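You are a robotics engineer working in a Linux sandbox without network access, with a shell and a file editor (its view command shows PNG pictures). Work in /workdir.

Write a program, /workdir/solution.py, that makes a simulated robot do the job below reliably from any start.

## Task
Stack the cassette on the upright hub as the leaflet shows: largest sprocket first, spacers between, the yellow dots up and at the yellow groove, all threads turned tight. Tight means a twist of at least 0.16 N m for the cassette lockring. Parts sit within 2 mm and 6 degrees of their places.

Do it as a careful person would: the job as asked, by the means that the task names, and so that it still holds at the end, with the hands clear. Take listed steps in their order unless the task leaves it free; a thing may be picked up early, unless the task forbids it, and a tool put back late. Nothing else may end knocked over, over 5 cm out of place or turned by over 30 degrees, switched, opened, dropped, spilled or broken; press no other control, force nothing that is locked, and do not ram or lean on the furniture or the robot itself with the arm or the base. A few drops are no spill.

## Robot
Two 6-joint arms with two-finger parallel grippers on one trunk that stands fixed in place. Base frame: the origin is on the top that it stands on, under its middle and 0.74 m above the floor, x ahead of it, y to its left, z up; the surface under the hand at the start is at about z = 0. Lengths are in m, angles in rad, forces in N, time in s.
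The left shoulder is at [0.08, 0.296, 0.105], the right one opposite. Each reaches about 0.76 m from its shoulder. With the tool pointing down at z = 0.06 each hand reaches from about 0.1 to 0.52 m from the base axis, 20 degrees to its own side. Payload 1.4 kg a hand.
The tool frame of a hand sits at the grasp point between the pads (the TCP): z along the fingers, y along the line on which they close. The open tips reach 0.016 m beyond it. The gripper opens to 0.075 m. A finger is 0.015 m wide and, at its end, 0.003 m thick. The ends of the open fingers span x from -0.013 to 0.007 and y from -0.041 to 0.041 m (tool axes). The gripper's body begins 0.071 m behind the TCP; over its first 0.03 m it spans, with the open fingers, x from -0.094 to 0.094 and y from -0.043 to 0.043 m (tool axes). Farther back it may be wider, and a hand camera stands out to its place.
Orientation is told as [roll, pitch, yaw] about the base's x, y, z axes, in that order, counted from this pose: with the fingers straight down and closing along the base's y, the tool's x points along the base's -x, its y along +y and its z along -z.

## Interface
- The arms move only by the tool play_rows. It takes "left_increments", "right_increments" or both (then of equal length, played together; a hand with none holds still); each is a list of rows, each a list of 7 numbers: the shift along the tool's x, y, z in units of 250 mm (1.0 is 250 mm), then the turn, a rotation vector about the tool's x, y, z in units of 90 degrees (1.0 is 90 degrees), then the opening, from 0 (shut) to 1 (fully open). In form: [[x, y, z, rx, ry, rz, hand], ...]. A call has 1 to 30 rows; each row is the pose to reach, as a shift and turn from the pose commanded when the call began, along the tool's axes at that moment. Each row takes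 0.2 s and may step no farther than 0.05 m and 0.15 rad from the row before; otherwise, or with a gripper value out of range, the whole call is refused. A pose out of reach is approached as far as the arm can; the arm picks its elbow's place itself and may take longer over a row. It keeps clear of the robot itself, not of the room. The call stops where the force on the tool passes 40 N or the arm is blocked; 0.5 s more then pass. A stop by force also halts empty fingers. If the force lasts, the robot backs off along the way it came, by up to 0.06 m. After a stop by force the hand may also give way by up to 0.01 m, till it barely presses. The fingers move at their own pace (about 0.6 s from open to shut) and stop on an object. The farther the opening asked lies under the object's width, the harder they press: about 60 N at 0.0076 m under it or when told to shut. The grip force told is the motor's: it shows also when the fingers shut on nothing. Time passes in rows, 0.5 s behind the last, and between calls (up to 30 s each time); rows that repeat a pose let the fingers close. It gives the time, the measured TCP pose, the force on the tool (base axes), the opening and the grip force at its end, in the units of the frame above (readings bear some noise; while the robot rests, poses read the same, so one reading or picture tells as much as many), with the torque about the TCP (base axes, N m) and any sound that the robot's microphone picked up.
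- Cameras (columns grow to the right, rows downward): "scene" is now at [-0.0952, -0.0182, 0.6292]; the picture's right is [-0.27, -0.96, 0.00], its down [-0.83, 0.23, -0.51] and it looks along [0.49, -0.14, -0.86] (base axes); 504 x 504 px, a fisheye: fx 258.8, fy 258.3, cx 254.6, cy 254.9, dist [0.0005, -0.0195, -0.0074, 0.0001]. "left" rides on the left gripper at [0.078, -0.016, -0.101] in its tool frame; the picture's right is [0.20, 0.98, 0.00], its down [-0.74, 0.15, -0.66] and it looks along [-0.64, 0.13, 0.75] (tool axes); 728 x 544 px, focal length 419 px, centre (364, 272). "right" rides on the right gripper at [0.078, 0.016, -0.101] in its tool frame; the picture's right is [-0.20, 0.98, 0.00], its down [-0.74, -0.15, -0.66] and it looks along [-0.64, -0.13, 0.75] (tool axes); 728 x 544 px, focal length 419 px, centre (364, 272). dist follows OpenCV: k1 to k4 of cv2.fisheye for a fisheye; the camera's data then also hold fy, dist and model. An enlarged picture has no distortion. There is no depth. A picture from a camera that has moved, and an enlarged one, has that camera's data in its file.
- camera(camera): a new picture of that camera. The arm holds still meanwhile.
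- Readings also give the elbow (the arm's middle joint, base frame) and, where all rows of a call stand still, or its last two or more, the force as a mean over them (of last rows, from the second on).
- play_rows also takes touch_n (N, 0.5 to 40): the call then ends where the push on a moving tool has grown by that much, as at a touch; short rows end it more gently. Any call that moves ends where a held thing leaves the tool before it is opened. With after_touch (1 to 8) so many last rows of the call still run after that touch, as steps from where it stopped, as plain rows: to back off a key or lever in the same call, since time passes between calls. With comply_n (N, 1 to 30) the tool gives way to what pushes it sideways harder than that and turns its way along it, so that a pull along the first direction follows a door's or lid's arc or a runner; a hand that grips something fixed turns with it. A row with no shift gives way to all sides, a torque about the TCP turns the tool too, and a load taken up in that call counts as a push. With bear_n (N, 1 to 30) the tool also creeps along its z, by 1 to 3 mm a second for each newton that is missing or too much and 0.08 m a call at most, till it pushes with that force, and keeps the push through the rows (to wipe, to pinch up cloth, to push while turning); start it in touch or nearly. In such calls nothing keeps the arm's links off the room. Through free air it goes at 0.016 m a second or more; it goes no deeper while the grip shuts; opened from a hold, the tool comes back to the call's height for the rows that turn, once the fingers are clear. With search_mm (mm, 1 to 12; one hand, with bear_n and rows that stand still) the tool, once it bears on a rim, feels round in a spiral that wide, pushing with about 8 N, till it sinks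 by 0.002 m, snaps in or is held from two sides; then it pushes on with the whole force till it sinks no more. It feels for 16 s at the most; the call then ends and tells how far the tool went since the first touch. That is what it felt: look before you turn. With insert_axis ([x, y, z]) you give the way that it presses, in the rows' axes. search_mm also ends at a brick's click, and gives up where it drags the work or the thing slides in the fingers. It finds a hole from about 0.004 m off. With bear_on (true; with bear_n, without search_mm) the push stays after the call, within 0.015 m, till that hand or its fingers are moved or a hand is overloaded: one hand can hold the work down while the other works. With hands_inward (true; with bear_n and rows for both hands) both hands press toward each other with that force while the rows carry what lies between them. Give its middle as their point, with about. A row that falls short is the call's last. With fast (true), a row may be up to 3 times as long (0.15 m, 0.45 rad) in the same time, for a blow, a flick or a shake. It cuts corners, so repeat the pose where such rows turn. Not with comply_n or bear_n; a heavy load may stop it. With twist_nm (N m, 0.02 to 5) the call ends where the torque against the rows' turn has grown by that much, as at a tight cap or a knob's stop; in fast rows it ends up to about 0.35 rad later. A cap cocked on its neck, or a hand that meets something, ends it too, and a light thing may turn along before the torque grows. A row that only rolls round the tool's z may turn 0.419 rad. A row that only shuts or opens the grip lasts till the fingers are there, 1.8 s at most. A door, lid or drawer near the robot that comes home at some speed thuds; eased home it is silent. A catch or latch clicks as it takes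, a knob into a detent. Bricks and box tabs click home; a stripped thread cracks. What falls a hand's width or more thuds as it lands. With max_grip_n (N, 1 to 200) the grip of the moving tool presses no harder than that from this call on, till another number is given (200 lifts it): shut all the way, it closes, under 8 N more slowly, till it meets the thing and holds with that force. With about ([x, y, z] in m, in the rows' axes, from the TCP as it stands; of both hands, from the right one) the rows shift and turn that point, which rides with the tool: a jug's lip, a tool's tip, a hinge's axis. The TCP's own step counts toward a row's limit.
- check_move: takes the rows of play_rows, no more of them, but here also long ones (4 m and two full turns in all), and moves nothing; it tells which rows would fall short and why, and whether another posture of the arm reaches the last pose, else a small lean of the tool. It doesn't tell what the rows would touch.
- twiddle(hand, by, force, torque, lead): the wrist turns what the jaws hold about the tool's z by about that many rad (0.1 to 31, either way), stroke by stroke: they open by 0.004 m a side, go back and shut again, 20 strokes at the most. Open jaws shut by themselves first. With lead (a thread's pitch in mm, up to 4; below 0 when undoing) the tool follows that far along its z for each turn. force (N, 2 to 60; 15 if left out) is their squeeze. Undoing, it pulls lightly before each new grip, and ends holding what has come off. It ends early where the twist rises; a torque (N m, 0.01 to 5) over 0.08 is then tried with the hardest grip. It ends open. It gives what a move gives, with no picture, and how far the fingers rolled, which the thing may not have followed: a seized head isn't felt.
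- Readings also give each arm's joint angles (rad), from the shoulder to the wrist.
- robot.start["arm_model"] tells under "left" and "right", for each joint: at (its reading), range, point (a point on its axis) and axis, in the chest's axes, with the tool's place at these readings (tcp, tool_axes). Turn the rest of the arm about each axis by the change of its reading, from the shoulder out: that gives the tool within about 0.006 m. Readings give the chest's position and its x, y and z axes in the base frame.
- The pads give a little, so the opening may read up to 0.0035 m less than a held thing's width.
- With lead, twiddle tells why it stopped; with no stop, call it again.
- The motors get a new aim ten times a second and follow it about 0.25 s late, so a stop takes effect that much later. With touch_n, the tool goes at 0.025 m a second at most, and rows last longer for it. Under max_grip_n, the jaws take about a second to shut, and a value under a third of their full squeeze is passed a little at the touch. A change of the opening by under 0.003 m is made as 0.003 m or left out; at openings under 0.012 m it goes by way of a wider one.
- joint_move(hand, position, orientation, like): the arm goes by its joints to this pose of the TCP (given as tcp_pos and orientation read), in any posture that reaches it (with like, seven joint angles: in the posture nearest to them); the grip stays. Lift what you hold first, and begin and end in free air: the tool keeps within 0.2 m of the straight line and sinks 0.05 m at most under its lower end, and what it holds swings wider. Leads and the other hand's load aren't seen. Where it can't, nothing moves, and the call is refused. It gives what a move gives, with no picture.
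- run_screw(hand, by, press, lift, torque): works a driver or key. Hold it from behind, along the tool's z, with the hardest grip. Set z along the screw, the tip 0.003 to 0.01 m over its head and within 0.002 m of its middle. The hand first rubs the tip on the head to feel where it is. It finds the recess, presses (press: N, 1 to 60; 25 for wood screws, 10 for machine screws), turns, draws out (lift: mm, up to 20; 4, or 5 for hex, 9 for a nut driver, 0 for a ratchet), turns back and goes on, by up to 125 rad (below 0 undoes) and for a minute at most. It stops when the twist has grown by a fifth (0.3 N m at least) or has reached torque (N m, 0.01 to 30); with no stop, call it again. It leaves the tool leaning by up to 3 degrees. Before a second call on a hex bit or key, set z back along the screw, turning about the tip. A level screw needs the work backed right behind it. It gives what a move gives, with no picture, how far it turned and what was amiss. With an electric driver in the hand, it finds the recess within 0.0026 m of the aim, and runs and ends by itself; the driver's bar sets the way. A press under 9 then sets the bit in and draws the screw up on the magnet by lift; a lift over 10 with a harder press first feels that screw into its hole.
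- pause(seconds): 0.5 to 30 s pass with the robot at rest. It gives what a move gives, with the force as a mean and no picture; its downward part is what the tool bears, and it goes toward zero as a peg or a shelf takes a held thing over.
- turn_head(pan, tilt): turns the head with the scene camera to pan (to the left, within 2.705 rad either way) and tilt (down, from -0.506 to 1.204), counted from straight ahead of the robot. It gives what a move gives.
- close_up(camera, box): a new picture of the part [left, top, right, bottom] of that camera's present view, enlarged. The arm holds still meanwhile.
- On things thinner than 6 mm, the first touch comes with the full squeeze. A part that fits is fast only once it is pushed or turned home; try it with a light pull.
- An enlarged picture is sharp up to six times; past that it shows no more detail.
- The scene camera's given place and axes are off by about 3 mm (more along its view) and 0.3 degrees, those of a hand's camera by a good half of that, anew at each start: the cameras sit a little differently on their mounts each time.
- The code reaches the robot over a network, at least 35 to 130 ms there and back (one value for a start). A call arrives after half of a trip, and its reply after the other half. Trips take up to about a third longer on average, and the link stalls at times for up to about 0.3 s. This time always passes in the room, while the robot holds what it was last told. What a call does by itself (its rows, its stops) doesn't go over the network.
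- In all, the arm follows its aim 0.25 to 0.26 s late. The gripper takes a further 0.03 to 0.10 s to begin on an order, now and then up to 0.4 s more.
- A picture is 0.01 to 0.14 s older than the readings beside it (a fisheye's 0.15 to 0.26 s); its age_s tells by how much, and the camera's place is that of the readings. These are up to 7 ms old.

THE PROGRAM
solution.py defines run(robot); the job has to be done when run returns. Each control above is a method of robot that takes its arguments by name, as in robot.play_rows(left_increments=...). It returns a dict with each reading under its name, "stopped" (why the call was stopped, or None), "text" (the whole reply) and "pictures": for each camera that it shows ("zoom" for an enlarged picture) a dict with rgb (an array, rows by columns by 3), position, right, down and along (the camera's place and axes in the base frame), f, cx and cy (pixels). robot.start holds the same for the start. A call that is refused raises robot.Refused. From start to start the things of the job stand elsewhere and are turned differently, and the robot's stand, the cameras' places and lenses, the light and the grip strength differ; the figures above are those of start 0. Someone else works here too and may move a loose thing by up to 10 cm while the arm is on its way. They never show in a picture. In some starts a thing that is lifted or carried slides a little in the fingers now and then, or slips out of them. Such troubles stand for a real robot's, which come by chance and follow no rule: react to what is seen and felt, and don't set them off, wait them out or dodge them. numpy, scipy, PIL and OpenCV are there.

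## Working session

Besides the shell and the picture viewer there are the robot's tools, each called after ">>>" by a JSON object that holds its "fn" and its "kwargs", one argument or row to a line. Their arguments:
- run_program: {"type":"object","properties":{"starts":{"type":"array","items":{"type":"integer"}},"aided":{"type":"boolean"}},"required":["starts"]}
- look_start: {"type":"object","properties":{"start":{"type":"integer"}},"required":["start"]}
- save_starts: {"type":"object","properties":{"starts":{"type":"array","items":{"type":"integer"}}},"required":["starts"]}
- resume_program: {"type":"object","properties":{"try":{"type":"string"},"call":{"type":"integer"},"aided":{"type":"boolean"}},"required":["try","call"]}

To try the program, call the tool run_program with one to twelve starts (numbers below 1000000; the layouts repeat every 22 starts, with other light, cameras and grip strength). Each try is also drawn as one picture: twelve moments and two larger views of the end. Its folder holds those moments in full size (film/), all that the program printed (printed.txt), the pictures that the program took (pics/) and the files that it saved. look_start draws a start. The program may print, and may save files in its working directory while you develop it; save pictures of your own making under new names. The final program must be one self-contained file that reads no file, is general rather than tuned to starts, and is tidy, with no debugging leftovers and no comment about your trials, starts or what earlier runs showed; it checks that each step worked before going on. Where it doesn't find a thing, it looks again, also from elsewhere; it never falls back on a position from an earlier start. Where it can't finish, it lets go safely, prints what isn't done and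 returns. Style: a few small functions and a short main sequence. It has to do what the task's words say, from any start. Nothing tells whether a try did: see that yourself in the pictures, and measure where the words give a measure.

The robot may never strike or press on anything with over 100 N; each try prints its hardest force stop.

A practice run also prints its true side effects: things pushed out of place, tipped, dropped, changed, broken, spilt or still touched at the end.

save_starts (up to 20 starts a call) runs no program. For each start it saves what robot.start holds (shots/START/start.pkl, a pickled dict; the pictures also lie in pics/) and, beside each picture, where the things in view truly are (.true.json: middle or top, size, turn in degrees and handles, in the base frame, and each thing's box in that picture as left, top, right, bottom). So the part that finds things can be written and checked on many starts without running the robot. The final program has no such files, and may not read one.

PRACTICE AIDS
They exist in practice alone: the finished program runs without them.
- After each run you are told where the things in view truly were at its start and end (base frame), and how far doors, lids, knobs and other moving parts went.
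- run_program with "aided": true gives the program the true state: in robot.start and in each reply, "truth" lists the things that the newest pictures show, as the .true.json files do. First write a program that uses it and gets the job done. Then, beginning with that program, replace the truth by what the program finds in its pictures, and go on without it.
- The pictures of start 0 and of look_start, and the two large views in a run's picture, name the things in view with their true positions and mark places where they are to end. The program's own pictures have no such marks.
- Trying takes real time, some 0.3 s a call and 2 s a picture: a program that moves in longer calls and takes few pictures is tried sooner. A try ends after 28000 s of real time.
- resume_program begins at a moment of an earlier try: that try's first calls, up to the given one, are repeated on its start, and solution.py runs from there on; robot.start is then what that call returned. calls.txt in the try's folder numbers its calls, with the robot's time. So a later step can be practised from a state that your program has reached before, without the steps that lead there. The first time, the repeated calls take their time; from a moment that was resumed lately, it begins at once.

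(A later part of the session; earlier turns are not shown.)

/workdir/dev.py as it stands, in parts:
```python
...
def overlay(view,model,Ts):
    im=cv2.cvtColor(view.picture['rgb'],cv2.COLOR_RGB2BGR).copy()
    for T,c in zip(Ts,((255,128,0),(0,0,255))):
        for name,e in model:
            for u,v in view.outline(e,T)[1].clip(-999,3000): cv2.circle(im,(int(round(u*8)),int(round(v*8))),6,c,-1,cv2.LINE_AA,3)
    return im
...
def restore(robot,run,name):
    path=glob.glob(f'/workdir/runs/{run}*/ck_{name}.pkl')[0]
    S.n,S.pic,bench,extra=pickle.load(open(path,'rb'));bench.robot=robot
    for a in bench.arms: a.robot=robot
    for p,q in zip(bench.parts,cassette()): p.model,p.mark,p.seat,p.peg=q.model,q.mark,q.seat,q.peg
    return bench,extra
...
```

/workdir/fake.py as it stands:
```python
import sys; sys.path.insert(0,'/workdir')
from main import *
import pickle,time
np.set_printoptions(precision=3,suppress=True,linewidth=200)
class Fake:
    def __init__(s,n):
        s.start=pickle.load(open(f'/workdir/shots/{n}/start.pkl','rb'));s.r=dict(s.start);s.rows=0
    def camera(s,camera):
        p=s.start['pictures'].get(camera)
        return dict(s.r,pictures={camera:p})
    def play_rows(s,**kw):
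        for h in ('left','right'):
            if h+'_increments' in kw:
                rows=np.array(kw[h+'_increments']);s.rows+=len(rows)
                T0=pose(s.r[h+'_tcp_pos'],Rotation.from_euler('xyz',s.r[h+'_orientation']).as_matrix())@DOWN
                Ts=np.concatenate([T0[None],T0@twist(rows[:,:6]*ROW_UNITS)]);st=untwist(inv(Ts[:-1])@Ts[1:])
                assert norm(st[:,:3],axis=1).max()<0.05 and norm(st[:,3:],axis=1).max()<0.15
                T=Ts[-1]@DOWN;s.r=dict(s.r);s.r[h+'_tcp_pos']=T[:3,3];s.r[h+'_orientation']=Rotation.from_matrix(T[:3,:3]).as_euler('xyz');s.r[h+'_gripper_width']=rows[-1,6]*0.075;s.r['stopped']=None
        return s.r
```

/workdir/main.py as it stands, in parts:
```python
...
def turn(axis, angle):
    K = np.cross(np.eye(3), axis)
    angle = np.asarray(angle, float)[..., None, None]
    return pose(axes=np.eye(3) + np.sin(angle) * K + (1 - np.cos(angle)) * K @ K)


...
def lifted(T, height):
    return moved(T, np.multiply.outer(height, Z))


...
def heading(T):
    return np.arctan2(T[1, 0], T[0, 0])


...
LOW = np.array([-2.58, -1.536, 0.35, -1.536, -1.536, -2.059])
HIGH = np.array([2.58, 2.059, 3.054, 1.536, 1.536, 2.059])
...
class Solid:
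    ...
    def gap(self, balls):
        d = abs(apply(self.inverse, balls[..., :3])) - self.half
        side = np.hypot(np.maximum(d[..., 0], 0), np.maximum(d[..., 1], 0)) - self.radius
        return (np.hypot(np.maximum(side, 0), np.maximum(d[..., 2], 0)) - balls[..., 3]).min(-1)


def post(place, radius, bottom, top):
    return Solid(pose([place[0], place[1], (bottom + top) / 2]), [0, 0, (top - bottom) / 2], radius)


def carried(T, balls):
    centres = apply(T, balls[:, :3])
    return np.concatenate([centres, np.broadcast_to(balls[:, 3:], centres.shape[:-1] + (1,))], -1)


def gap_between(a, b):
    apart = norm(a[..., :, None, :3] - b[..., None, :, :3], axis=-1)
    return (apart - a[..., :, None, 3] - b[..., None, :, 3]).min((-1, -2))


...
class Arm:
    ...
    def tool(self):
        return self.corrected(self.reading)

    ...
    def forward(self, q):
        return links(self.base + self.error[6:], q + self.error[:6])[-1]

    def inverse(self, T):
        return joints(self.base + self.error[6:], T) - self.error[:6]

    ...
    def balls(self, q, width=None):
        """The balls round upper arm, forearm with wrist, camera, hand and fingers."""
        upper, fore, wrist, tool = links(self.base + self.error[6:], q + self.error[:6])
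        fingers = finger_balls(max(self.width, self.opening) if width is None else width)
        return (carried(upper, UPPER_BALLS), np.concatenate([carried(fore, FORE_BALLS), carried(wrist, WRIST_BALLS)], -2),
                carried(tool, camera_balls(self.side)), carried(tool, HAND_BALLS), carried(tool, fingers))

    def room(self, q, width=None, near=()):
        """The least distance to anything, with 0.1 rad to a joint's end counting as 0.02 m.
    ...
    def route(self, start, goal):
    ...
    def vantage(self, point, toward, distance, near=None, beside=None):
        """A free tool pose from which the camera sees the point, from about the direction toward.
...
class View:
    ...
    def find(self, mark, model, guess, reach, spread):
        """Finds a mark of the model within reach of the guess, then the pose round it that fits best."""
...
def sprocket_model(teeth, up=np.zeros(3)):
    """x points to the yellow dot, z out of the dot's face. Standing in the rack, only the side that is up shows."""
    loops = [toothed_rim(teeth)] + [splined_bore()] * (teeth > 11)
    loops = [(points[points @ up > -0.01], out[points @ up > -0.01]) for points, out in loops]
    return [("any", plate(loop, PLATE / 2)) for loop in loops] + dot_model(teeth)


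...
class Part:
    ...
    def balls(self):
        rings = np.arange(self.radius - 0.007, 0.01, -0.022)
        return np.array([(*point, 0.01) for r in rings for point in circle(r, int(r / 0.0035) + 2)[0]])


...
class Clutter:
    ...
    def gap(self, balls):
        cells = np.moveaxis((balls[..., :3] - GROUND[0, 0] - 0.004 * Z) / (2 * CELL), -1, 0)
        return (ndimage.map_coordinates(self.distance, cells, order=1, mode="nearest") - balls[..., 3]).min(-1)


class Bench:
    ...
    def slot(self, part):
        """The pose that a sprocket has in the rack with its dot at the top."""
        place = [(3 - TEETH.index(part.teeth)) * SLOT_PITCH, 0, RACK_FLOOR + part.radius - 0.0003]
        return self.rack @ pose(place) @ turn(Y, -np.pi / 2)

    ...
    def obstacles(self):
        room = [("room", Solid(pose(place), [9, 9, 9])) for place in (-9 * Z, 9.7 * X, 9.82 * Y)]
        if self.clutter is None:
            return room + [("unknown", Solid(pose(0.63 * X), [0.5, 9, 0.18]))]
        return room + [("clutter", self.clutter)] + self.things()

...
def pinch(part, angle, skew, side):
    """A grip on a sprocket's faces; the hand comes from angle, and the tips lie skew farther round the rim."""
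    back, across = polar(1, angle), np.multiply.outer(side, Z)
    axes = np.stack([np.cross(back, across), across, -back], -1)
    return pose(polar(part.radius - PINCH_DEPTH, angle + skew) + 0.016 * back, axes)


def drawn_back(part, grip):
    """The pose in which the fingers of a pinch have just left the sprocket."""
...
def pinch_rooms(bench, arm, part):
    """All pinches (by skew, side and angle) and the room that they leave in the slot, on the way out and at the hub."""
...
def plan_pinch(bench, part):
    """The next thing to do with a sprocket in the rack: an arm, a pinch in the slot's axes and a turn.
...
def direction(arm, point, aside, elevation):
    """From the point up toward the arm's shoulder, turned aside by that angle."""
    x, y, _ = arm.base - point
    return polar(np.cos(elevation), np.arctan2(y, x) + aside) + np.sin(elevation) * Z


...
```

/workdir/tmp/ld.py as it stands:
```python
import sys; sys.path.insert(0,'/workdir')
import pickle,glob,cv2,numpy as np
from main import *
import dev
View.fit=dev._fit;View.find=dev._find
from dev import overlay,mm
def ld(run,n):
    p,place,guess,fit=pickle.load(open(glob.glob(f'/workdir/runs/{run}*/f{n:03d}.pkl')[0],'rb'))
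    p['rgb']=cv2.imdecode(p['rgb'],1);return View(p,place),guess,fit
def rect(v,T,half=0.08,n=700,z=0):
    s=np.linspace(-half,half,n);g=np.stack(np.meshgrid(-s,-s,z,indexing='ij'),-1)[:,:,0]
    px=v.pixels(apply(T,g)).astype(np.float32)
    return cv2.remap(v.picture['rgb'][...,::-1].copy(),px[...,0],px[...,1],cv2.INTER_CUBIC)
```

```bash
cd /workdir; for s in 16 7 9 2; do echo == $s; grep -v "calibrate\|find_hub \|__init__\|CHECKP" runs/032_start$s/log.txt | cut -c1-190 | tail -22; done; echo; tail -22 runs/032_start1/log.txt | cut -c1-190
```

```text
== 16
[17 36s 38r] error right [0.05 0.06 0.23 1.56 0.56 1.31] [ 6.26 -3.99 -0.87]
[25 61s 61r] error left [-1.15  0.31 -0.13 -3.29  0.34  3.49] [-3.49 -8.52 -7.08]
[25 61s 61r] plan 36 right from -5 tip 85 side 1 turn 0 rolled 0.0 0.2
[30 80s 75r] f011 spot_racked share 0.65 off [-1.9  3.2 -0.5] [ 0.5  1.2 -1.2] at [ 380.4 -173.9   84.6]
[35 87s 83r] pinch_racked right P [ 367.1 -115.2  105.5] lag [-0.2  0.5 -0.4] [-0.1  0.2  0. ] F [-0.3, 0.1, 0.6] w 1.2 49.9
[36 89s 86r] lift_from_slot right P [ 368.  -114.7  124.8] lag [ 0.2  0.3 -1.7] [ 0.2  0.1 -0.1] F [-1.4, -0.5, -1.1] w 1.2 50.4
[39 98s 99r] f012 seen_pinch share 0.3 off [-0.4 -1.5  1.5] [-2.7  0.8  0.1] at [ 264.4 -438.5  174.4]
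[39 98s 99r] TROUBLE the 36 tooth sprocket is not seen in the hand
[39 98s 99r] mem 401 cpu 9.15499092
== 7
[18 41s 40r] error right [-0.4   0.23  0.1   2.32  2.17 -0.28] [ 7.97 -1.51 -1.93]
[27 64s 63r] error left [ 0.4   0.61  0.26  3.03  0.36 -0.43] [ 8.55  2.45 -2.86]
[27 64s 63r] plan 36 left from 35 tip -55 side -1 turn 50 rolled 0.0 0.2
[29 68s 67r] f011 spot_racked share 0.84 off [-4.  -2.9 -0.4] [-1.   2.1 -0.5] at [421.   47.1  82.4]
[35 78s 75r] pinch_racked left P [432.1   8.8 131.7] lag [ 0.4  0.1 -0.1] [ 0.  -0.1  0. ] F [1.2, -1.8, 1.5] w 0.9 55.2
[38 83s 84r] roll_in_slot left P [423.1  58.3 174. ] lag [-0.2  1.6 -4.1] [ 0.1 -0.1  0.2] F [1.4, -1.0, -1.3] w 20.0 0.0
[38 83s 84r] plan 36 left from 15 tip 60 side -1 turn 0 rolled 49.5 0.2
[41 91s 91r] f012 spot_racked share 0.81 off [-2.  -1.5 -0.4] [ 2.1  1.9 -1.3] at [422.   44.8  82.2]
[50 104s 101r] pinch_racked left P [412.1 100.  127.9] lag [-0.5 -0.9 -0. ] [ 0.  -0.1 -0.2] F [1.5, -0.6, 1.4] w 0.9 54.8
[52 106s 105r] lift_from_slot left P [412.6 100.7 147.3] lag [-1.8  1.4 -3.5] [0.4 0.4 0.2] F [1.7, 0.4, -0.3] w 0.9 54.9
[54 113s 112r] f013 find_hub_again share 0.79 off [-1.9 -3.1 -0.9] [-1.9 -0.1 -0.6] at [ 312.1 -179.   161.1]
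[56 120s 119r] f014 seen_pinch share 0.56 off [-0.3 -0.7 -1.9] [-0.8 -0.   0.8] at [ 310.5 -181.4  164.6]
[57 120s 121r] f015 seen_pinch share 0.55 off [0.2 1.5 0.7] [ 0.6 -0.4  1.2] at [ 310.  -183.7  167.1]
[57 120s 121r] grip change [-0.9 -0.6 -1.9] [-0.1 -0.2  1. ]
[59 122s 123r] TROUBLE the left hand touches something
[59 122s 123r] mem 415 cpu 10.95416983
== 9
[18 44s 38r] error right [ 0.65  0.06  0.1   0.77 -0.67  3.43] [ 8.15 -5.84 -0.92]
[26 71s 58r] error left [ 0.05  0.05 -0.26 -1.03 -0.46 -1.25] [-4.5   1.49  0.15]
[26 71s 58r] plan 36 left from 20 tip -85 side -1 turn -15 rolled 0.0 0.2
[28 74s 61r] f011 spot_racked share 0.55 off [-0.5  4.3 -8.3] [-0.1  1.2 -0.2] at [507.3 307.2  85.9]
[28 74s 62r] TROUBLE the left arm finds no free way
[28 74s 62r] mem 454 cpu 8.844718994
== 2
[18 43s 45r] error right [ 1.11  0.32  0.08  0.28 -1.44  0.46] [ 1.96 -1.18  0.33]
[26 67s 67r] error left [-0.49  0.05  0.12  0.93  2.21  0.24] [-1.1   2.44 -1.29]
[26 67s 67r] plan 36 left from 5 tip 95 side 1 turn 0 rolled 0.0 0.2
[28 73s 72r] f011 spot_racked share 0.83 off [-2.4  1.3 -6.5] [-0.1  1.3  0.1] at [440.5 137.8  84.1]
[33 81s 79r] pinch_racked left P [456.8 197.3  94.3] lag [-0.8  0.7  0.3] [0.1 0.1 0. ] F [-3.0, 1.1, -0.4] w 1.1 53.6
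[35 84s 84r] lift_from_slot left P [446.5 200.1 113.9] lag [ 0.1  0.  -4.9] [ 0.9  0.4 -0.1] F [0.7, -1.3, -1.0] w 1.1 53.1
[38 92s 95r] f012 find_hub_again share 0.85 off [-0.2  1.  -1.4] [ 1.1 -1.1 -0.3] at [307.4  18.  160.6]
[38 92s 96r] TROUBLE the left arm finds no free way
[38 92s 96r] mem 442 cpu 10.323024381

[131 312s 274r]   wiggle (0.001, 0.025, 1) part [  0.7  -0.4 -16.2] [ 0.4  0.1 -0.3] aim [ -1.4   0.5 -14.3] [ 0.4  0.3 -0.3] F [-0.9, 1.1, 0.0] w 1.1
[132 315s 277r]   wiggle (0.001, 0.025, 1) part [  0.8  -0.2 -21. ] [0.5 0.4 0. ] aim [ -1.4   0.5 -19.6] [ 0.4  0.3 -0.3] F [-0.1, 1.5, 0.4] w 1.1
[133 318s 280r]   wiggle (0.001, 0.025, 1) part [  1.1  -0.3 -26.1] [0.4 0.3 0. ] aim [ -1.4   0.5 -24.4] [ 0.4  0.3 -0.3] F [-0.7, 3.9, 2.2] w 1.1
[134 320s 284r]   wiggle (0.001, 0.025, 1) part [  1.3  -1.1 -28.8] [ 0.2 -0.   0.1] aim [ -1.4   0.5 -29.5] [ 0.4  0.3 -0.3] F [-3.2, -0.8, 4.2] w 1.1
[134 320s 284r] slip_on -> -28.8 depth -27.8
[140 337s 296r] f024 find_stacked share 0.54 off [-3.6  1.6 -4.4] [0.2 0.8 0.1] at [ 310.3 -186.4  124.7]
[140 337s 296r] STACKED the 32 tooth sprocket [0.1 0.1 0.1] [0.2 0.8 0.1]
[140 337s 296r] CHECKPOINT 3 call 140
[140 337s 296r] plan spacer 2 right lean 25 head -40 turn -110 0.2
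[142 342s 300r] f025 spot_pegged share 0.95 off [-0.4 -0.7 -0. ] [-0.   0.4  0. ] at [ 270.6 -423.6   26.2]
[151 353s 308r] fetch_pegged right P [ 267.1 -421.9   66.4] lag [-0.6  0.4 -3.2] [ 0.1  0.3 -0. ] F [-0.6, 0.6, -0.7] w 39.2 59.9
[153 357s 314r] f026 line_up share 0.92 off [-0.5 -0.3 -0.1] [-0.1 -0.   0. ] at [ 306.6 -185.5  184.7]
[153 357s 315r] f027 find_hub_again share 0.5 off [-0.7 -0.9 -0.8] [-0.1 -0.3  0.3] at [ 307.4 -183.9  161.2]
[157 364s 323r]   wiggle (0.001, 0.025, 1) part [-2.6 -0.5  1.2] [-0.5  1.2 -0.5] aim [-2.  -0.8 -3.8] [-0.   0.2 -0.1] F [0.8, 1.5, 5.1] w 39.2
[158 367s 326r]   wiggle (0.001, 0.025, 1) part [-2.6 -1.6  1. ] [-0.4  1.2 -0.3] aim [-2.  -0.8 -3.8] [-0.   0.2 -0.1] F [0.2, -0.7, 4.0] w 39.2
[159 372s 331r]   wiggle (0.002, 0.037000000000000005, 2) part [-4.4 -1.4  1.1] [-0.6  1.5 -0.1] aim [-2.  -0.8 -3.9] [-0.   0.2 -0.1] F [1.3, 0.2, 0.9] w 39.2
[160 378s 339r]   wiggle (0.003, 0.049, 3) part [-5.2 -2.4  1.1] [-0.6  1.7 -0.3] aim [-2.  -0.8 -3.8] [-0.   0.2 -0.1] F [-0.1, 0.5, 4.3] w 39.2
[160 378s 339r] slip_on -> 1.1 depth -29.9
[165 389s 350r] f028 find_stacked share 0.15 off [-6.4 -4.5  2.8] [ 2.1 -0.8  0. ] at [ 313.1 -180.2  133.9]
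[165 389s 350r] STACKED spacer 2 None
[165 389s 350r] CHECKPOINT end call 165
[165 389s 350r] mem 414 cpu 21.881896469
```

```bash
cd /workdir; cat > tmp/ck.py <<'E'
import sys; sys.path.insert(0,'/workdir');sys.path.insert(0,'/workdir/tmp')
from ld import *
import dev,time
dev.note=lambda *a:None
def ck(run,name='end'): return dev.restore(None,run,name)[0]
def why(arm,q,width=None,near=()):
    q=np.array([q]);upper,fore,camera,hand,fingers=arm.balls(q,width)
    load=carried(arm.forward(q),arm.load if not near else arm.load[:0])
    parts=dict(upper=upper,fore=fore,cam=camera,hand=hand,fing=fingers);out={'play':0.005+0.15*np.minimum(q-LOW,HIGH-q).min()}
    if load.shape[1]: parts['load']=load
    other=np.concatenate(arm.other.balls(arm.other.inverse(arm.other.tool)))
    for k,b in parts.items():
        for n,s in arm.obstacles(): out[f'{k}/{n}']=min(out.get(f'{k}/{n}',9),s.gap(b)[0])
        out[k+'/other']=gap_between(b,other)[0]-0.015
        if k in('hand','fing','load'): out[k+'/foot']=post(arm.base,.045,0,.14).gap(b)[0]-.02;out[k+'/upper']=gap_between(b,upper)[0]-.01
        out[k+'/pole']=post((0,0),.035,0,.2).gap(b)[0]
    out['cam/foot']=post(arm.base,.045,0,.14).gap(camera)[0]+.005;out['cam/upper']=gap_between(camera,upper)[0]+.012
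    return round(arm.room(q,width,near)[0]*1000,1),[(k,round(float(v)*1000,1)) for k,v in sorted(out.items(),key=lambda kv:kv[1])[:4]]
E
cat > tmp/d1.py <<'E'
from ck import *
for s,i in ((0,2),(2,0),(9,0),(16,0)):
    b=ck(f'032_start{s}/');part=b.parts[i];L,R=b.arms
    print(s,'L',L.inverse(L.tool).round(2),'R',R.inverse(R.tool).round(2),R.tool[:3,3])
    b.racked=[part]+[p for p in b.racked if p is not part]
    arm,grip,angle=plan_pinch(b,part)
    print(' start',why(arm,arm.inverse(arm.aim)))
    if s==9:
        g=b.slot(part)@drawn_back(part,grip);print(' goal',arm.inverse(g).round(2),why(arm,arm.inverse(g)),why(arm,arm.inverse(g),0.02))
    else:
        b.racked.remove(part);print(' start',why(arm,arm.inverse(arm.aim)))
        g=lifted(b.hub,.015)@turn(Z,-part.rolled)@grip;print(' goal',arm.inverse(g).round(2),why(arm,arm.inverse(g)))
        if s==16:
            idle=arm.other;top=b.hub[:3,3]
            for k in range(3):
                try: T=idle.vantage(top, direction(idle, top, 0, 1.0), 0.25, beside=arm.inverse(g));print((T@idle.mount)[:3,3]-top)
                except Trouble as e: print(e)
E
cd tmp; python3 d1.py
```

```text
Traceback (most recent call last):
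  File "/workdir/tmp/d1.py", line 3, in <module>
    b=ck(f'032_start{s}/');part=b.parts[i];L,R=b.arms
  File "/workdir/tmp/ck.py", line 5, in ck
    def ck(run,name='end'): return dev.restore(None,run,name)[0]
                                   ~~~~~~~~~~~^^^^^^^^^^^^^^^
  File "/workdir/dev.py", line 56, in restore
    path=glob.glob(f'/workdir/runs/{run}*/ck_{name}.pkl')[0]
         ~~~~~~~~~~~~~~~~~~~~~~~~~~~~~~~~~~~~~~~~~~~~~~~~^^^
IndexError: list index out of range
```

```bash
cd /workdir; sed -i "s#path=glob.glob(f'/workdir/runs/{run}\*/ck_{name}.pkl')\[0\]#path=sorted(glob.glob(f'/workdir/runs/{run}*/ck_{name}.pkl'))[0]#" dev.py; sed -i "s#glob.glob(f'/workdir/runs/{run}\*/f{n:03d}.pkl')\[0\]#sorted(glob.glob(f'/workdir/runs/{run}*/f{n:03d}.pkl'))[0]#" tmp/ld.py; cd tmp; sed -i "s#_start{s}/'#_start{s}'#" d1.py; python3 d1.py
```

```text
0 L [ 0.21  0.33  1.43  1.3  -0.02 -1.35] R [0.7  0.37 0.97 1.27 0.6  0.44] [0.29 0.04 0.27]
 start (np.float64(-9.1), [('load/the 32 tooth sprocket', -9.1), ('fing/the 32 tooth sprocket', 1.0), ('load/rack', 6.9), ('load/the 28 tooth sprocket', 18.0)])
 start (np.float64(6.9), [('load/rack', 6.9), ('load/the 28 tooth sprocket', 18.0), ('fing/the 28 tooth sprocket', 23.5), ('load/room', 33.7)])
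 goal [-1.4   0.26  2.35 -1.04  1.39  1.66] (np.float64(5.0), [('load/hub', 5.0), ('fore/pole', 25.7), ('play', 26.9), ('hand/hub', 33.3)])
2 L [-0.1   0.46  1.31  1.28 -0.14 -1.38] R [0.4  0.29 1.16 1.33 0.76 0.91] [ 0.34 -0.02  0.27]
 start (np.float64(-5.4), [('load/the 36 tooth sprocket', -5.4), ('fing/the 36 tooth sprocket', 2.8), ('load/rack', 6.5), ('load/the 32 tooth sprocket', 13.2)])
 start (np.float64(6.5), [('load/rack', 6.5), ('load/the 32 tooth sprocket', 13.2), ('fing/the 32 tooth sprocket', 17.7), ('load/room', 32.1)])
 goal [-1.38  0.48  2.02 -0.95  1.43  1.57] (np.float64(6.2), [('load/hub', 6.2), ('play', 20.7), ('load/other', 34.1), ('fing/other', 38.6)])
9 L [-0.42  0.23  1.5   1.31  0.5   1.47] R [-2.    0.2   1.1   0.6  -0.01  0.  ] [-0.13 -0.77  0.36]Traceback (most recent call last):
  File "/workdir/tmp/d1.py", line 6, in <module>
    arm,grip,angle=plan_pinch(b,part)
                   ~~~~~~~~~~^^^^^^^^
  File "/workdir/main.py", line 908, in plan_pinch
    raise Trouble(f"no hand can take {part.name} from the rack to the hub")
main.Trouble: no hand can take the 36 tooth sprocket from the rack to the hub
```

```bash
cd /workdir; cat tmp/s2.py | head -30; python3 - <<'E'
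import json
for s in (0,22,1,23):
    t=json.load(open(f'shots/{s}/pics/000_scene.true.json'))
    t=t if isinstance(t,list) else t.get('things',t)
    print(s,[(x['name'][:12],x.get('middle')) for x in t if 'thirty six' in x['name'] or 'fourteen' in x['name']])
E
cat > tmp/d2.py <<'E'
from ck import *
b=ck('032_start9');part=b.parts[0];print(b.hub[:3,3],b.slot(part)[:3,3],np.degrees(heading(b.rack)))
for arm in b.arms:
    grips,in_slot,out,at_hub=pinch_rooms(b,arm,part)
    print(arm.hand)
    for nm,r in (('in',in_slot),('out',out),('hub',at_hub)):
        print(nm)
        for side in (0,1):
            for k in range(0,len(SKEWS),1):
                if r[k,side].max()>0.003: print(f'{side} {np.degrees(SKEWS[k]):5.0f}',''.join('.' if v<0.001 else str(min(9,int(v*500))) for v in r[k,side]))
E
cd tmp; python3 d2.py | head -120
```

```text
import sys; sys.path.insert(0,'/workdir')
from fake import *
import glob
L=pickle.load(open('tmp/layouts.pkl','rb'))
def truths(s):
    l=L[s%22];a=np.radians(l['byaw']+90);B=pose([*l['s14'][:2],0])@turn(Z,a)@pose([0.071,-0.132,0])
    d=l['s36']-l['s16'];Rk=pose([*(l['s36']+l['s16'])[:2]/2,0])@turn(Z,np.arctan2(d[1],d[0]));return B,Rk,l['hub']
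if __name__=='__main__':
  cases=[(s,pickle.load(open(f'runs/024_start{s}/out.pkl','rb'))[0][0]) for s in (9,10,16)]+[(s,pickle.load(open(f'shots/{s}/start.pkl','rb'))['pictures']['scene']) for s in range(24)]
  for s,p in cases:
    v=View(p);t=time.time();w=colours(v,0.012)['wood'];B0,R0,h=truths(s)
    B,sb=find_plank(w,BOARD_HALF);Rk,sr=find_plank(w,RACK_HALF,0.06)
    f=lambda A,B:(untwist(inv(A)@B)[[0,1,5]]*[1e3,1e3,57]).round(1)
    ys=yellow_spots(v);d=norm(ys[:,:2]-h[:2],axis=1)
    print(s,'board',f(B0,B),round(sb,2),'rack',f(R0,Rk),round(sr,2),'hub',d.argmin(),round(d.min()*1000),round(time.time()-t,2))
0 [('thirty six t', None), ('fourteen too', None)]
22 [('thirty six t', None), ('fourteen too', None)]
1 [('thirty six t', None), ('fourteen too', None)]
23 [('thirty six t', None), ('fourteen too', None)]
[0.31 0.11 0.16] [0.51 0.31 0.09] -0.6175021813382762
left
in
1  -105 ..........................133........................
out
1  -105 ..........................133........................
hub
0     0 ........................4............................
0    15 .......................45............................
0    30 .......................83............................
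0    45 ......................64.............................
0    60 .....................581..3..........................
0    75 ....................38845896.........................
0    90 ....................6999999962.......................
0   105 ...................58999999996.......................
1    45 ..........................3..........................
1    60 .........................48..........................
1    75 ........................27882........................
1    90 ........................555553.......................
right
in
out
hub
0   -90 .........................4552....5555555555555554....
0   -75 ..........................6....399999999999999961....
0   -60 ..............................457999999999999961.....
0   -45 ...............................1699999999999971......
0   -30 ................................59999989999992.......
0   -15 ...............................19999888899993........
0     0 ...............................8998878899992.........
0    15 ..............................7998777899990..........
0    30 .............................799877789996............
0    45 ............................899888889994.............
0    60 ..........................3999998899992..............
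0    75 ..........................999999999990...............
0    90 .........................69999999998.................
0   105 .........................99999998651.................
1  -105 .........................57789999999999999999962.....
1   -90 ............................17985434679999999961.....
1   -75 .............................830.....2799999994......
1   -60 ............................50.......0799999892......
1   -45 ...........................3.........399988885.......
1   -30 ....................................299987786........
1   -15 ...................................199987776.........
1     0 ..................................299988787..........
1    15 .................................399988888...........
1    30 ................................599999897............
1    45 .............................05999999996.............
1    60 ..........................3569999999995..............
1    75 ..........................799999999993...............
1    90 .........................45555555555.................
```

```bash
cd /workdir; cat > tmp/d3.py <<'E'
from ck import *
b=ck('032_start9');part=b.parts[0];slot=b.slot(part)
for arm in b.arms:
  for ang in (-90,-75,-60,-45,-30,-15,0,15,30,45,60,75,90):
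    best_=None
    for skew in (-90,-60,-30,0,30,60,90):
      for side in (1,-1):
        g=pinch(part,np.radians(ang),np.radians(skew),side);q=arm.inverse(slot@g)
        play=np.minimum(q-LOW,HIGH-q)
        w=why(arm,q,0.02,[part.name]) if play.min()>0 else (play.min()*150-10,[('joint',play.argmin()+1)])
        if best_ is None or w[0]>best_[0][0]: best_=(w,skew,side,q.round(2))
    print(arm.hand,ang,best_[1:],round(best_[0][0],1),[x for x in best_[0][1] if '36' not in x[0]][:2])
E
cd tmp; python3 d3.py; cd ..; python3 - <<'E'
import json
for s in (0,22,1,23):
    t=json.load(open(f'shots/{s}/pics/000_scene.true.json'))
    t=t if isinstance(t,list) else t.get('things',t)
    print(s,[x for x in t if 'thirty six' in x['name']])
E
```

```text
left -90 (-90, 1, array([-0.37,  1.64,  0.24,  2.85,  1.22, -3.12])) -207.5 [('joint', np.int64(4))]
left -75 (-90, -1, array([-0.41,  1.63,  0.24,  2.26,  1.1 ,  0.57])) -118.8 [('joint', np.int64(4))]
left -60 (-90, 1, array([-0.34,  1.16,  0.58,  1.93,  0.97, -2.15])) -69.4 [('joint', np.int64(4))]
left -45 (-90, 1, array([-0.29,  0.97,  0.76,  1.7 ,  0.76, -1.94])) -34.8 [('joint', np.int64(4))]
left -30 (-90, 1, array([-0.22,  0.86,  0.83,  1.59,  0.52, -1.79])) -18.4 [('joint', np.int64(4))]
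left -15 (-90, 1, array([-0.13,  0.79,  0.86,  1.54,  0.27, -1.67])) -11.3 [('joint', np.int64(4))]
left 0 (-90, 1, array([-0.03,  0.77,  0.85,  1.54,  0.01, -1.56])) -10.5 [('joint', np.int64(4))]
left 15 (-90, 1, array([ 0.08,  0.79,  0.82,  1.57, -0.25, -1.45])) -15.5 [('joint', np.int64(4))]
left 30 (-90, 1, array([ 0.18,  0.86,  0.76,  1.65, -0.51, -1.33])) -27.6 [('joint', np.int64(4))]
left 45 (90, -1, array([ 0.31,  1.05,  0.61,  1.81, -0.73,  2.04])) -50.5 [('joint', np.int64(4))]
left 60 (90, 1, array([ 0.44,  1.49,  0.24,  2.07, -0.88, -0.77])) -90.8 [('joint', np.int64(4))]
left 75 (90, 1, array([ 0.43,  1.63,  0.24,  2.3 , -1.05, -0.48])) -124.2 [('joint', np.int64(4))]
left 90 (90, -1, array([ 0.39,  1.64,  0.24,  2.85, -1.16,  3.16])) -207.6 [('joint', np.int64(4))]
right -90 (60, 1, array([ 0.73,  1.21,  0.66, -0.31,  0.83, -0.06])) -5.9 [('hand/other', -12.7), ('hand/clutter', -5.9)]
right -75 (-60, 1, array([ 0.74,  1.31,  0.55,  0.07,  0.79, -0.33])) -26.0 [('cam/room', -26.0), ('cam/clutter', -24.2)]
right -60 (-90, 1, array([ 0.78,  1.38,  0.24,  0.61,  0.65, -0.51])) -26.7 [('joint', np.int64(3))]
right -45 (-90, 1, array([ 0.81,  1.3 ,  0.24,  0.95,  0.51, -0.63])) -26.7 [('joint', np.int64(3))]
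right -30 (-90, 1, array([ 0.85,  1.26,  0.24,  1.21,  0.34, -0.69])) -26.7 [('joint', np.int64(3))]
right -15 (-90, 1, array([ 0.89,  1.24,  0.24,  1.44,  0.17, -0.71])) -26.7 [('joint', np.int64(3))]
right 0 (-90, 1, array([ 0.92,  1.25,  0.24,  1.64,  0.01, -0.68])) -26.7 [('joint', np.int64(3))]
right 15 (90, 1, array([ 1.03,  1.34,  0.24,  1.77, -0.12, -0.56])) -45.7 [('joint', np.int64(4))]
right 30 (90, 1, array([ 1.05,  1.41,  0.24,  1.95, -0.23, -0.5 ])) -72.4 [('joint', np.int64(4))]
right 45 (90, 1, array([ 1.06,  1.47,  0.24,  2.14, -0.32, -0.42])) -100.2 [('joint', np.int64(4))]
right 60 (90, 1, array([ 1.07,  1.55,  0.24,  2.33, -0.4 , -0.32])) -129.7 [('joint', np.int64(4))]
right 75 (90, 1, array([ 1.06,  1.62,  0.24,  2.54, -0.46, -0.2 ])) -160.9 [('joint', np.int64(4))]
right 90 (90, -1, array([ 1.05,  1.61,  0.24,  2.85, -0.48,  3.08])) -207.4 [('joint', np.int64(4))]
0 [{'name': 'thirty six tooth sprocket', 'centre': [0.486, 0.287, 0.086], 'size': [0.149, 0.149, 0.002], 'yaw': 95.0, 'tilt': 89, 'foot_top_z': [0.012, 0.161], 'box': [89, 199, 134, 230]}]
22 [{'name': 'thirty six tooth sprocket', 'centre': [0.486, 0.287, 0.086], 'size': [0.149, 0.149, 0.002], 'yaw': 95.0, 'tilt': 89, 'foot_top_z': [0.012, 0.161], 'box': [193, 151, 239, 185]}]
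1 [{'name': 'thirty six tooth sprocket', 'centre': [0.319, -0.04, 0.086], 'size': [0.149, 0.149, 0.002], 'yaw': 94.0, 'tilt': 89, 'foot_top_z': [0.012, 0.161], 'box': [144, 179, 196, 225]}]
23 [{'name': 'thirty six tooth sprocket', 'centre': [0.319, -0.04, 0.086], 'size': [0.149, 0.149, 0.002], 'yaw': 94.0, 'tilt': 89, 'foot_top_z': [0.012, 0.161], 'box': [168, 162, 224, 206]}]
```

```bash
cd /workdir; python3 - <<'E'
import pickle,numpy as np
s=pickle.load(open('shots/9/start.pkl','rb'))
for j in s['arm_model']['left']['joints'] if 'joints' in s['arm_model']['left'] else s['arm_model']['left']: print(j if not isinstance(j,dict) else {k:j[k] for k in ('at','range')})
L=pickle.load(open('tmp/layouts.pkl','rb'))
for k,l in L.items():
    h=l['hub'];h[0]=0.26 if h[0]<0.285 else 0.31;h[1]=round((h[1]-0.015)/0.05)*0.05+0.015
    if k==16:h[1]=-0.435
    print(k,h[:2].round(3),'36T',l['s36'][:2],'r',np.hypot(l['s36'][0]-.06,abs(l['s36'][1])-.3).round(3),l['ryaw'],'14T',l['s14'][:2],l['byaw'])
pickle.dump(L,open('tmp/layouts.pkl','wb'))
E
python3 - <<'E'
import cv2
a=cv2.imread('/workdir/runs/032_start9/pics/'+sorted(__import__('os').listdir('/workdir/runs/032_start9/pics'))[0]) if 0 else None
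import glob
print(sorted(glob.glob('/workdir/runs/032_start9/pics/*.png')))
E
```

```text
at
range
point
axis
slides
tcp
tool_axes
0 [0.31  0.065] 36T [0.486 0.287] r 0.426 95.0 14T [ 0.273 -0.086] -95.0
1 [ 0.31  -0.185] 36T [ 0.319 -0.04 ] r 0.367 94.0 14T [ 0.18 -0.34] -81.0
2 [0.31  0.015] 36T [0.444 0.132] r 0.419 73.0 14T [ 0.232 -0.153] -100.0
3 [ 0.26  -0.035] 36T [0.368 0.136] r 0.349 73.0 14T [ 0.234 -0.174] -92.0
4 [ 0.31  -0.185] 36T [ 0.39  -0.043] r 0.418 59.0 14T [ 0.191 -0.361] -92.0
5 [ 0.31  -0.085] 36T [0.415 0.208] r 0.367 118.0 14T [ 0.204 -0.223] -84.0
6 [ 0.31  -0.085] 36T [0.327 0.131] r 0.316 94.0 14T [ 0.242 -0.27 ] -81.0
7 [ 0.31  -0.185] 36T [0.424 0.043] r 0.446 102.0 14T [ 0.188 -0.321] -91.0
8 [ 0.31  -0.085] 36T [0.409 0.187] r 0.367 119.0 14T [ 0.246 -0.224] -103.0
9 [0.31  0.115] 36T [0.506 0.307] r 0.446 90.0 14T [ 0.206 -0.063] -91.0
10 [ 0.31  -0.185] 36T [0.313 0.044] r 0.36 102.0 14T [ 0.177 -0.354] -91.0
11 [ 0.26  -0.035] 36T [0.378 0.181] r 0.34 95.0 14T [ 0.241 -0.174] -91.0
12 [ 0.31  -0.085] 36T [0.316 0.075] r 0.341 64.0 14T [ 0.269 -0.223] -109.0
13 [ 0.31  -0.085] 36T [0.468 0.111] r 0.45 71.0 14T [ 0.181 -0.279] -79.0
14 [ 0.31  -0.085] 36T [0.377 0.1  ] r 0.375 88.0 14T [ 0.28  -0.248] -106.0
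15 [ 0.26  -0.035] 36T [0.35  0.157] r 0.323 108.0 14T [ 0.227 -0.18 ] -92.0
16 [ 0.26  -0.435] 36T [ 0.382 -0.173] r 0.346 102.0 14T [ 0.129 -0.539] -115.0
17 [0.31  0.015] 36T [0.452 0.294] r 0.392 121.0 14T [ 0.284 -0.101] -88.0
18 [ 0.31  -0.185] 36T [ 0.452 -0.024] r 0.479 93.0 14T [ 0.169 -0.358] -85.0
19 [ 0.31  -0.085] 36T [0.41  0.102] r 0.402 86.0 14T [ 0.242 -0.252] -89.0
20 [0.31  0.015] 36T [0.394 0.154] r 0.365 90.0 14T [ 0.179 -0.157] -84.0
21 [ 0.31  -0.085] 36T [0.446 0.13 ] r 0.422 112.0 14T [ 0.196 -0.248] -77.0
['/workdir/runs/032_start9/pics/000_left.png', '/workdir/runs/032_start9/pics/000_right.png', '/workdir/runs/032_start9/pics/000_scene.png', '/workdir/runs/032_start9/pics/001_left.png', '/workdir/runs/032_start9/pics/002_right.png', '/workdir/runs/032_start9/pics/012_scene.png', '/workdir/runs/032_start9/pics/013_zoom.png', '/workdir/runs/032_start9/pics/017_zoom.png', '/workdir/runs/032_start9/pics/020_zoom.png', '/workdir/runs/032_start9/pics/022_zoom.png', '/workdir/runs/032_start9/pics/028_zoom.png', '/workdir/runs/032_start9/pics/030_zoom.png', '/workdir/runs/032_start9/pics/033_zoom.png', '/workdir/runs/032_start9/pics/035_zoom.png']
```

```bash
cd /workdir; python3 - <<'E'
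import pickle,numpy as np,cv2
s=pickle.load(open('shots/9/start.pkl','rb'))
print(s['arm_model']['left']['range'],s['arm_model']['left']['slides'])
a=cv2.resize(cv2.imread('runs/032_start9/pics/012_scene.png'),None,fx=1.5,fy=1.5);b=cv2.imread('runs/032_start9/pics/035_zoom.png');b=cv2.resize(b,None,fx=756/544,fy=756/544)[:756]
cv2.imwrite('tmp/a.png',np.hstack([a,b]))
E
```

```text
[[-2.58309, 3.01942], [-1.53589, 2.05949], [0.0, 0.0], [0.03491, 3.05433], [-1.53589, 1.53589], [0.03491, 3.10669], [-2.05949, 2.05949]] [False, False, False, False, False, False, False]
```

View /workdir/tmp/a.png

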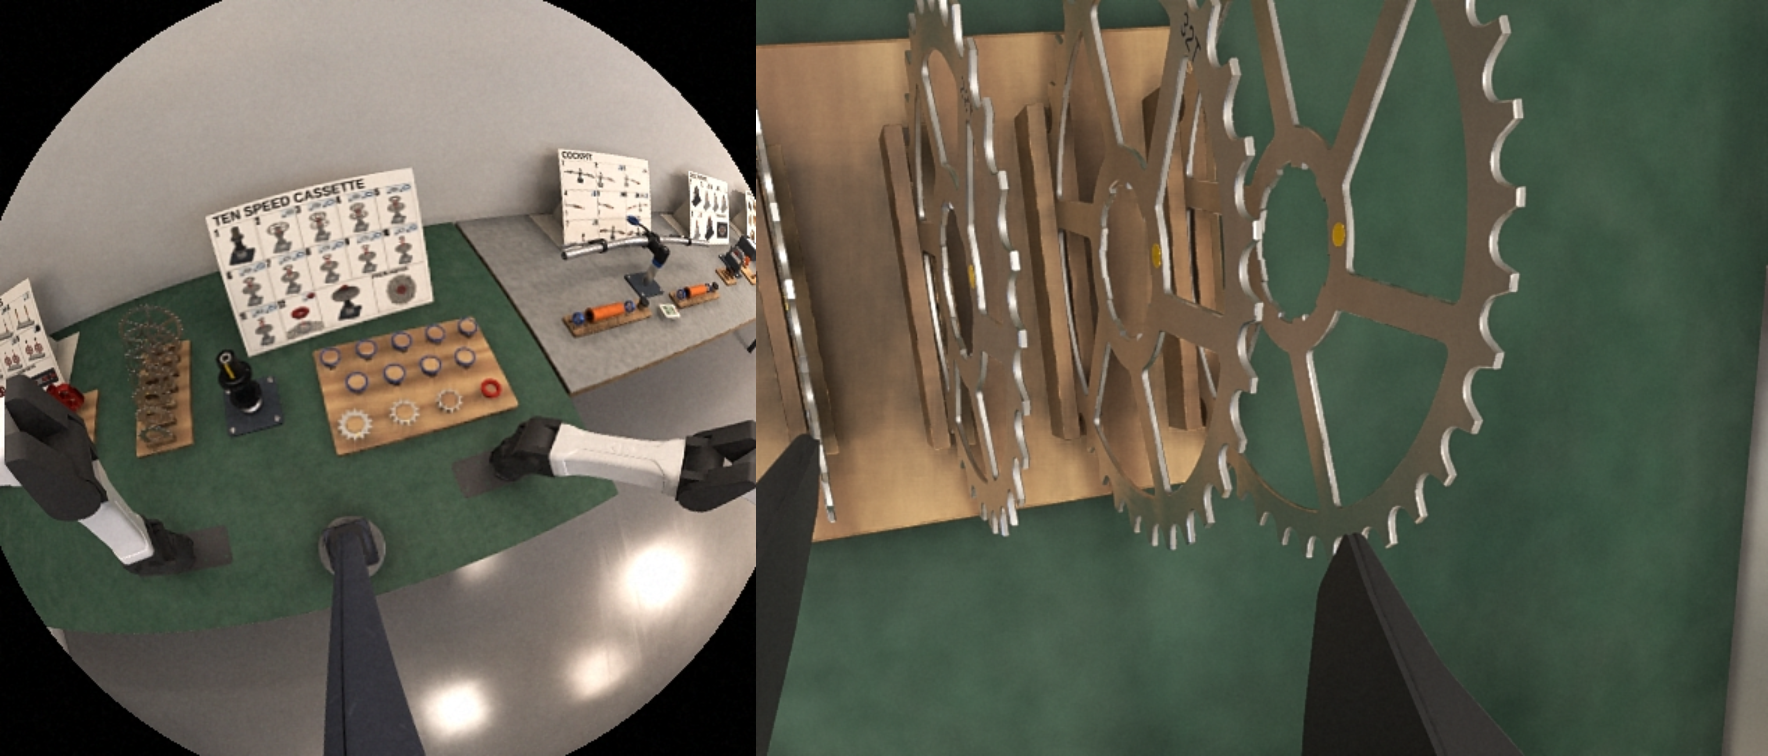

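```bash
cd /workdir
cat > tmp/d1.py <<'E'
from ck import *
for s,i in ((16,0),):
    b=ck(f'032_start{s}');part=b.parts[i];L,R=b.arms
    print(s,'L',L.inverse(L.tool).round(2),'R',R.inverse(R.tool).round(2),R.tool[:3,3])
    idle=L;top=b.hub[:3,3]
    for k in range(3):
        try: T=idle.vantage(top, direction(idle, top, 0, 1.0), 0.25, beside=R.inverse(R.tool));print((T@idle.mount)[:3,3]-top,why(idle,idle.inverse(T)));idle.route(idle.inverse(idle.aim),idle.inverse(T))
        except Trouble as e: print(e)
v,g,f=ld('032_start16',12);m=sprocket_model(36)
for k in range(6):
    t=time.time();r=v.find(m,m,g,0.012,[0.003]*3+[0.05,0.05,0.03]);print(round(r.share,2),mm(inv(g)@r.place),time.time()-t)
cv2.imwrite('a.png',cv2.resize(overlay(v,m,[g,r.place]),None,fx=1.5,fy=1.5))
E
cd tmp; python3 d1.py
```

```text
16 L [ 1.81 -0.3   1.51  0.5  -0.01  0.01] R [-1.53 -0.11  2.78 -1.13  1.46  1.53] [ 0.24 -0.5   0.17]
[-0.06  0.23  0.16] (np.float64(35.1), [('play', 35.1), ('hand/the 32 tooth sprocket', 64.6), ('upper/clutter', 65.7), ('hand/the 28 tooth sprocket', 78.6)])
[-0.05  0.23  0.15] (np.float64(40.8), [('play', 40.8), ('hand/the 32 tooth sprocket', 52.5), ('hand/the 28 tooth sprocket', 70.6), ('fing/the 28 tooth sprocket', 73.0)])
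[-0.04  0.21  0.17] (np.float64(38.6), [('play', 38.6), ('upper/clutter', 77.8), ('hand/the 32 tooth sprocket', 81.1), ('cam/other', 82.0)])
0.31 [ 0.1 -1.9  2. ] [-2.8  0.8 -0. ] 0.29438304901123047
0.28 [ 0.3 -2.2  4.4] [-1.1  2.   0. ] 0.31517577171325684
0.31 [ 0.4 -2.1  2.1] [-2.9  0.7 -0.1] 0.30768489837646484
0.28 [-0.  -1.8  3.8] [-1.2  2.4 -0. ] 0.3159768581390381
0.29 [ 0.1 -1.9  2.6] [-2.2  0.6  0. ] 0.32855224609375
0.28 [ 0.3 -2.1  4.3] [-1.1  2.   0. ] 0.32893967628479004
```

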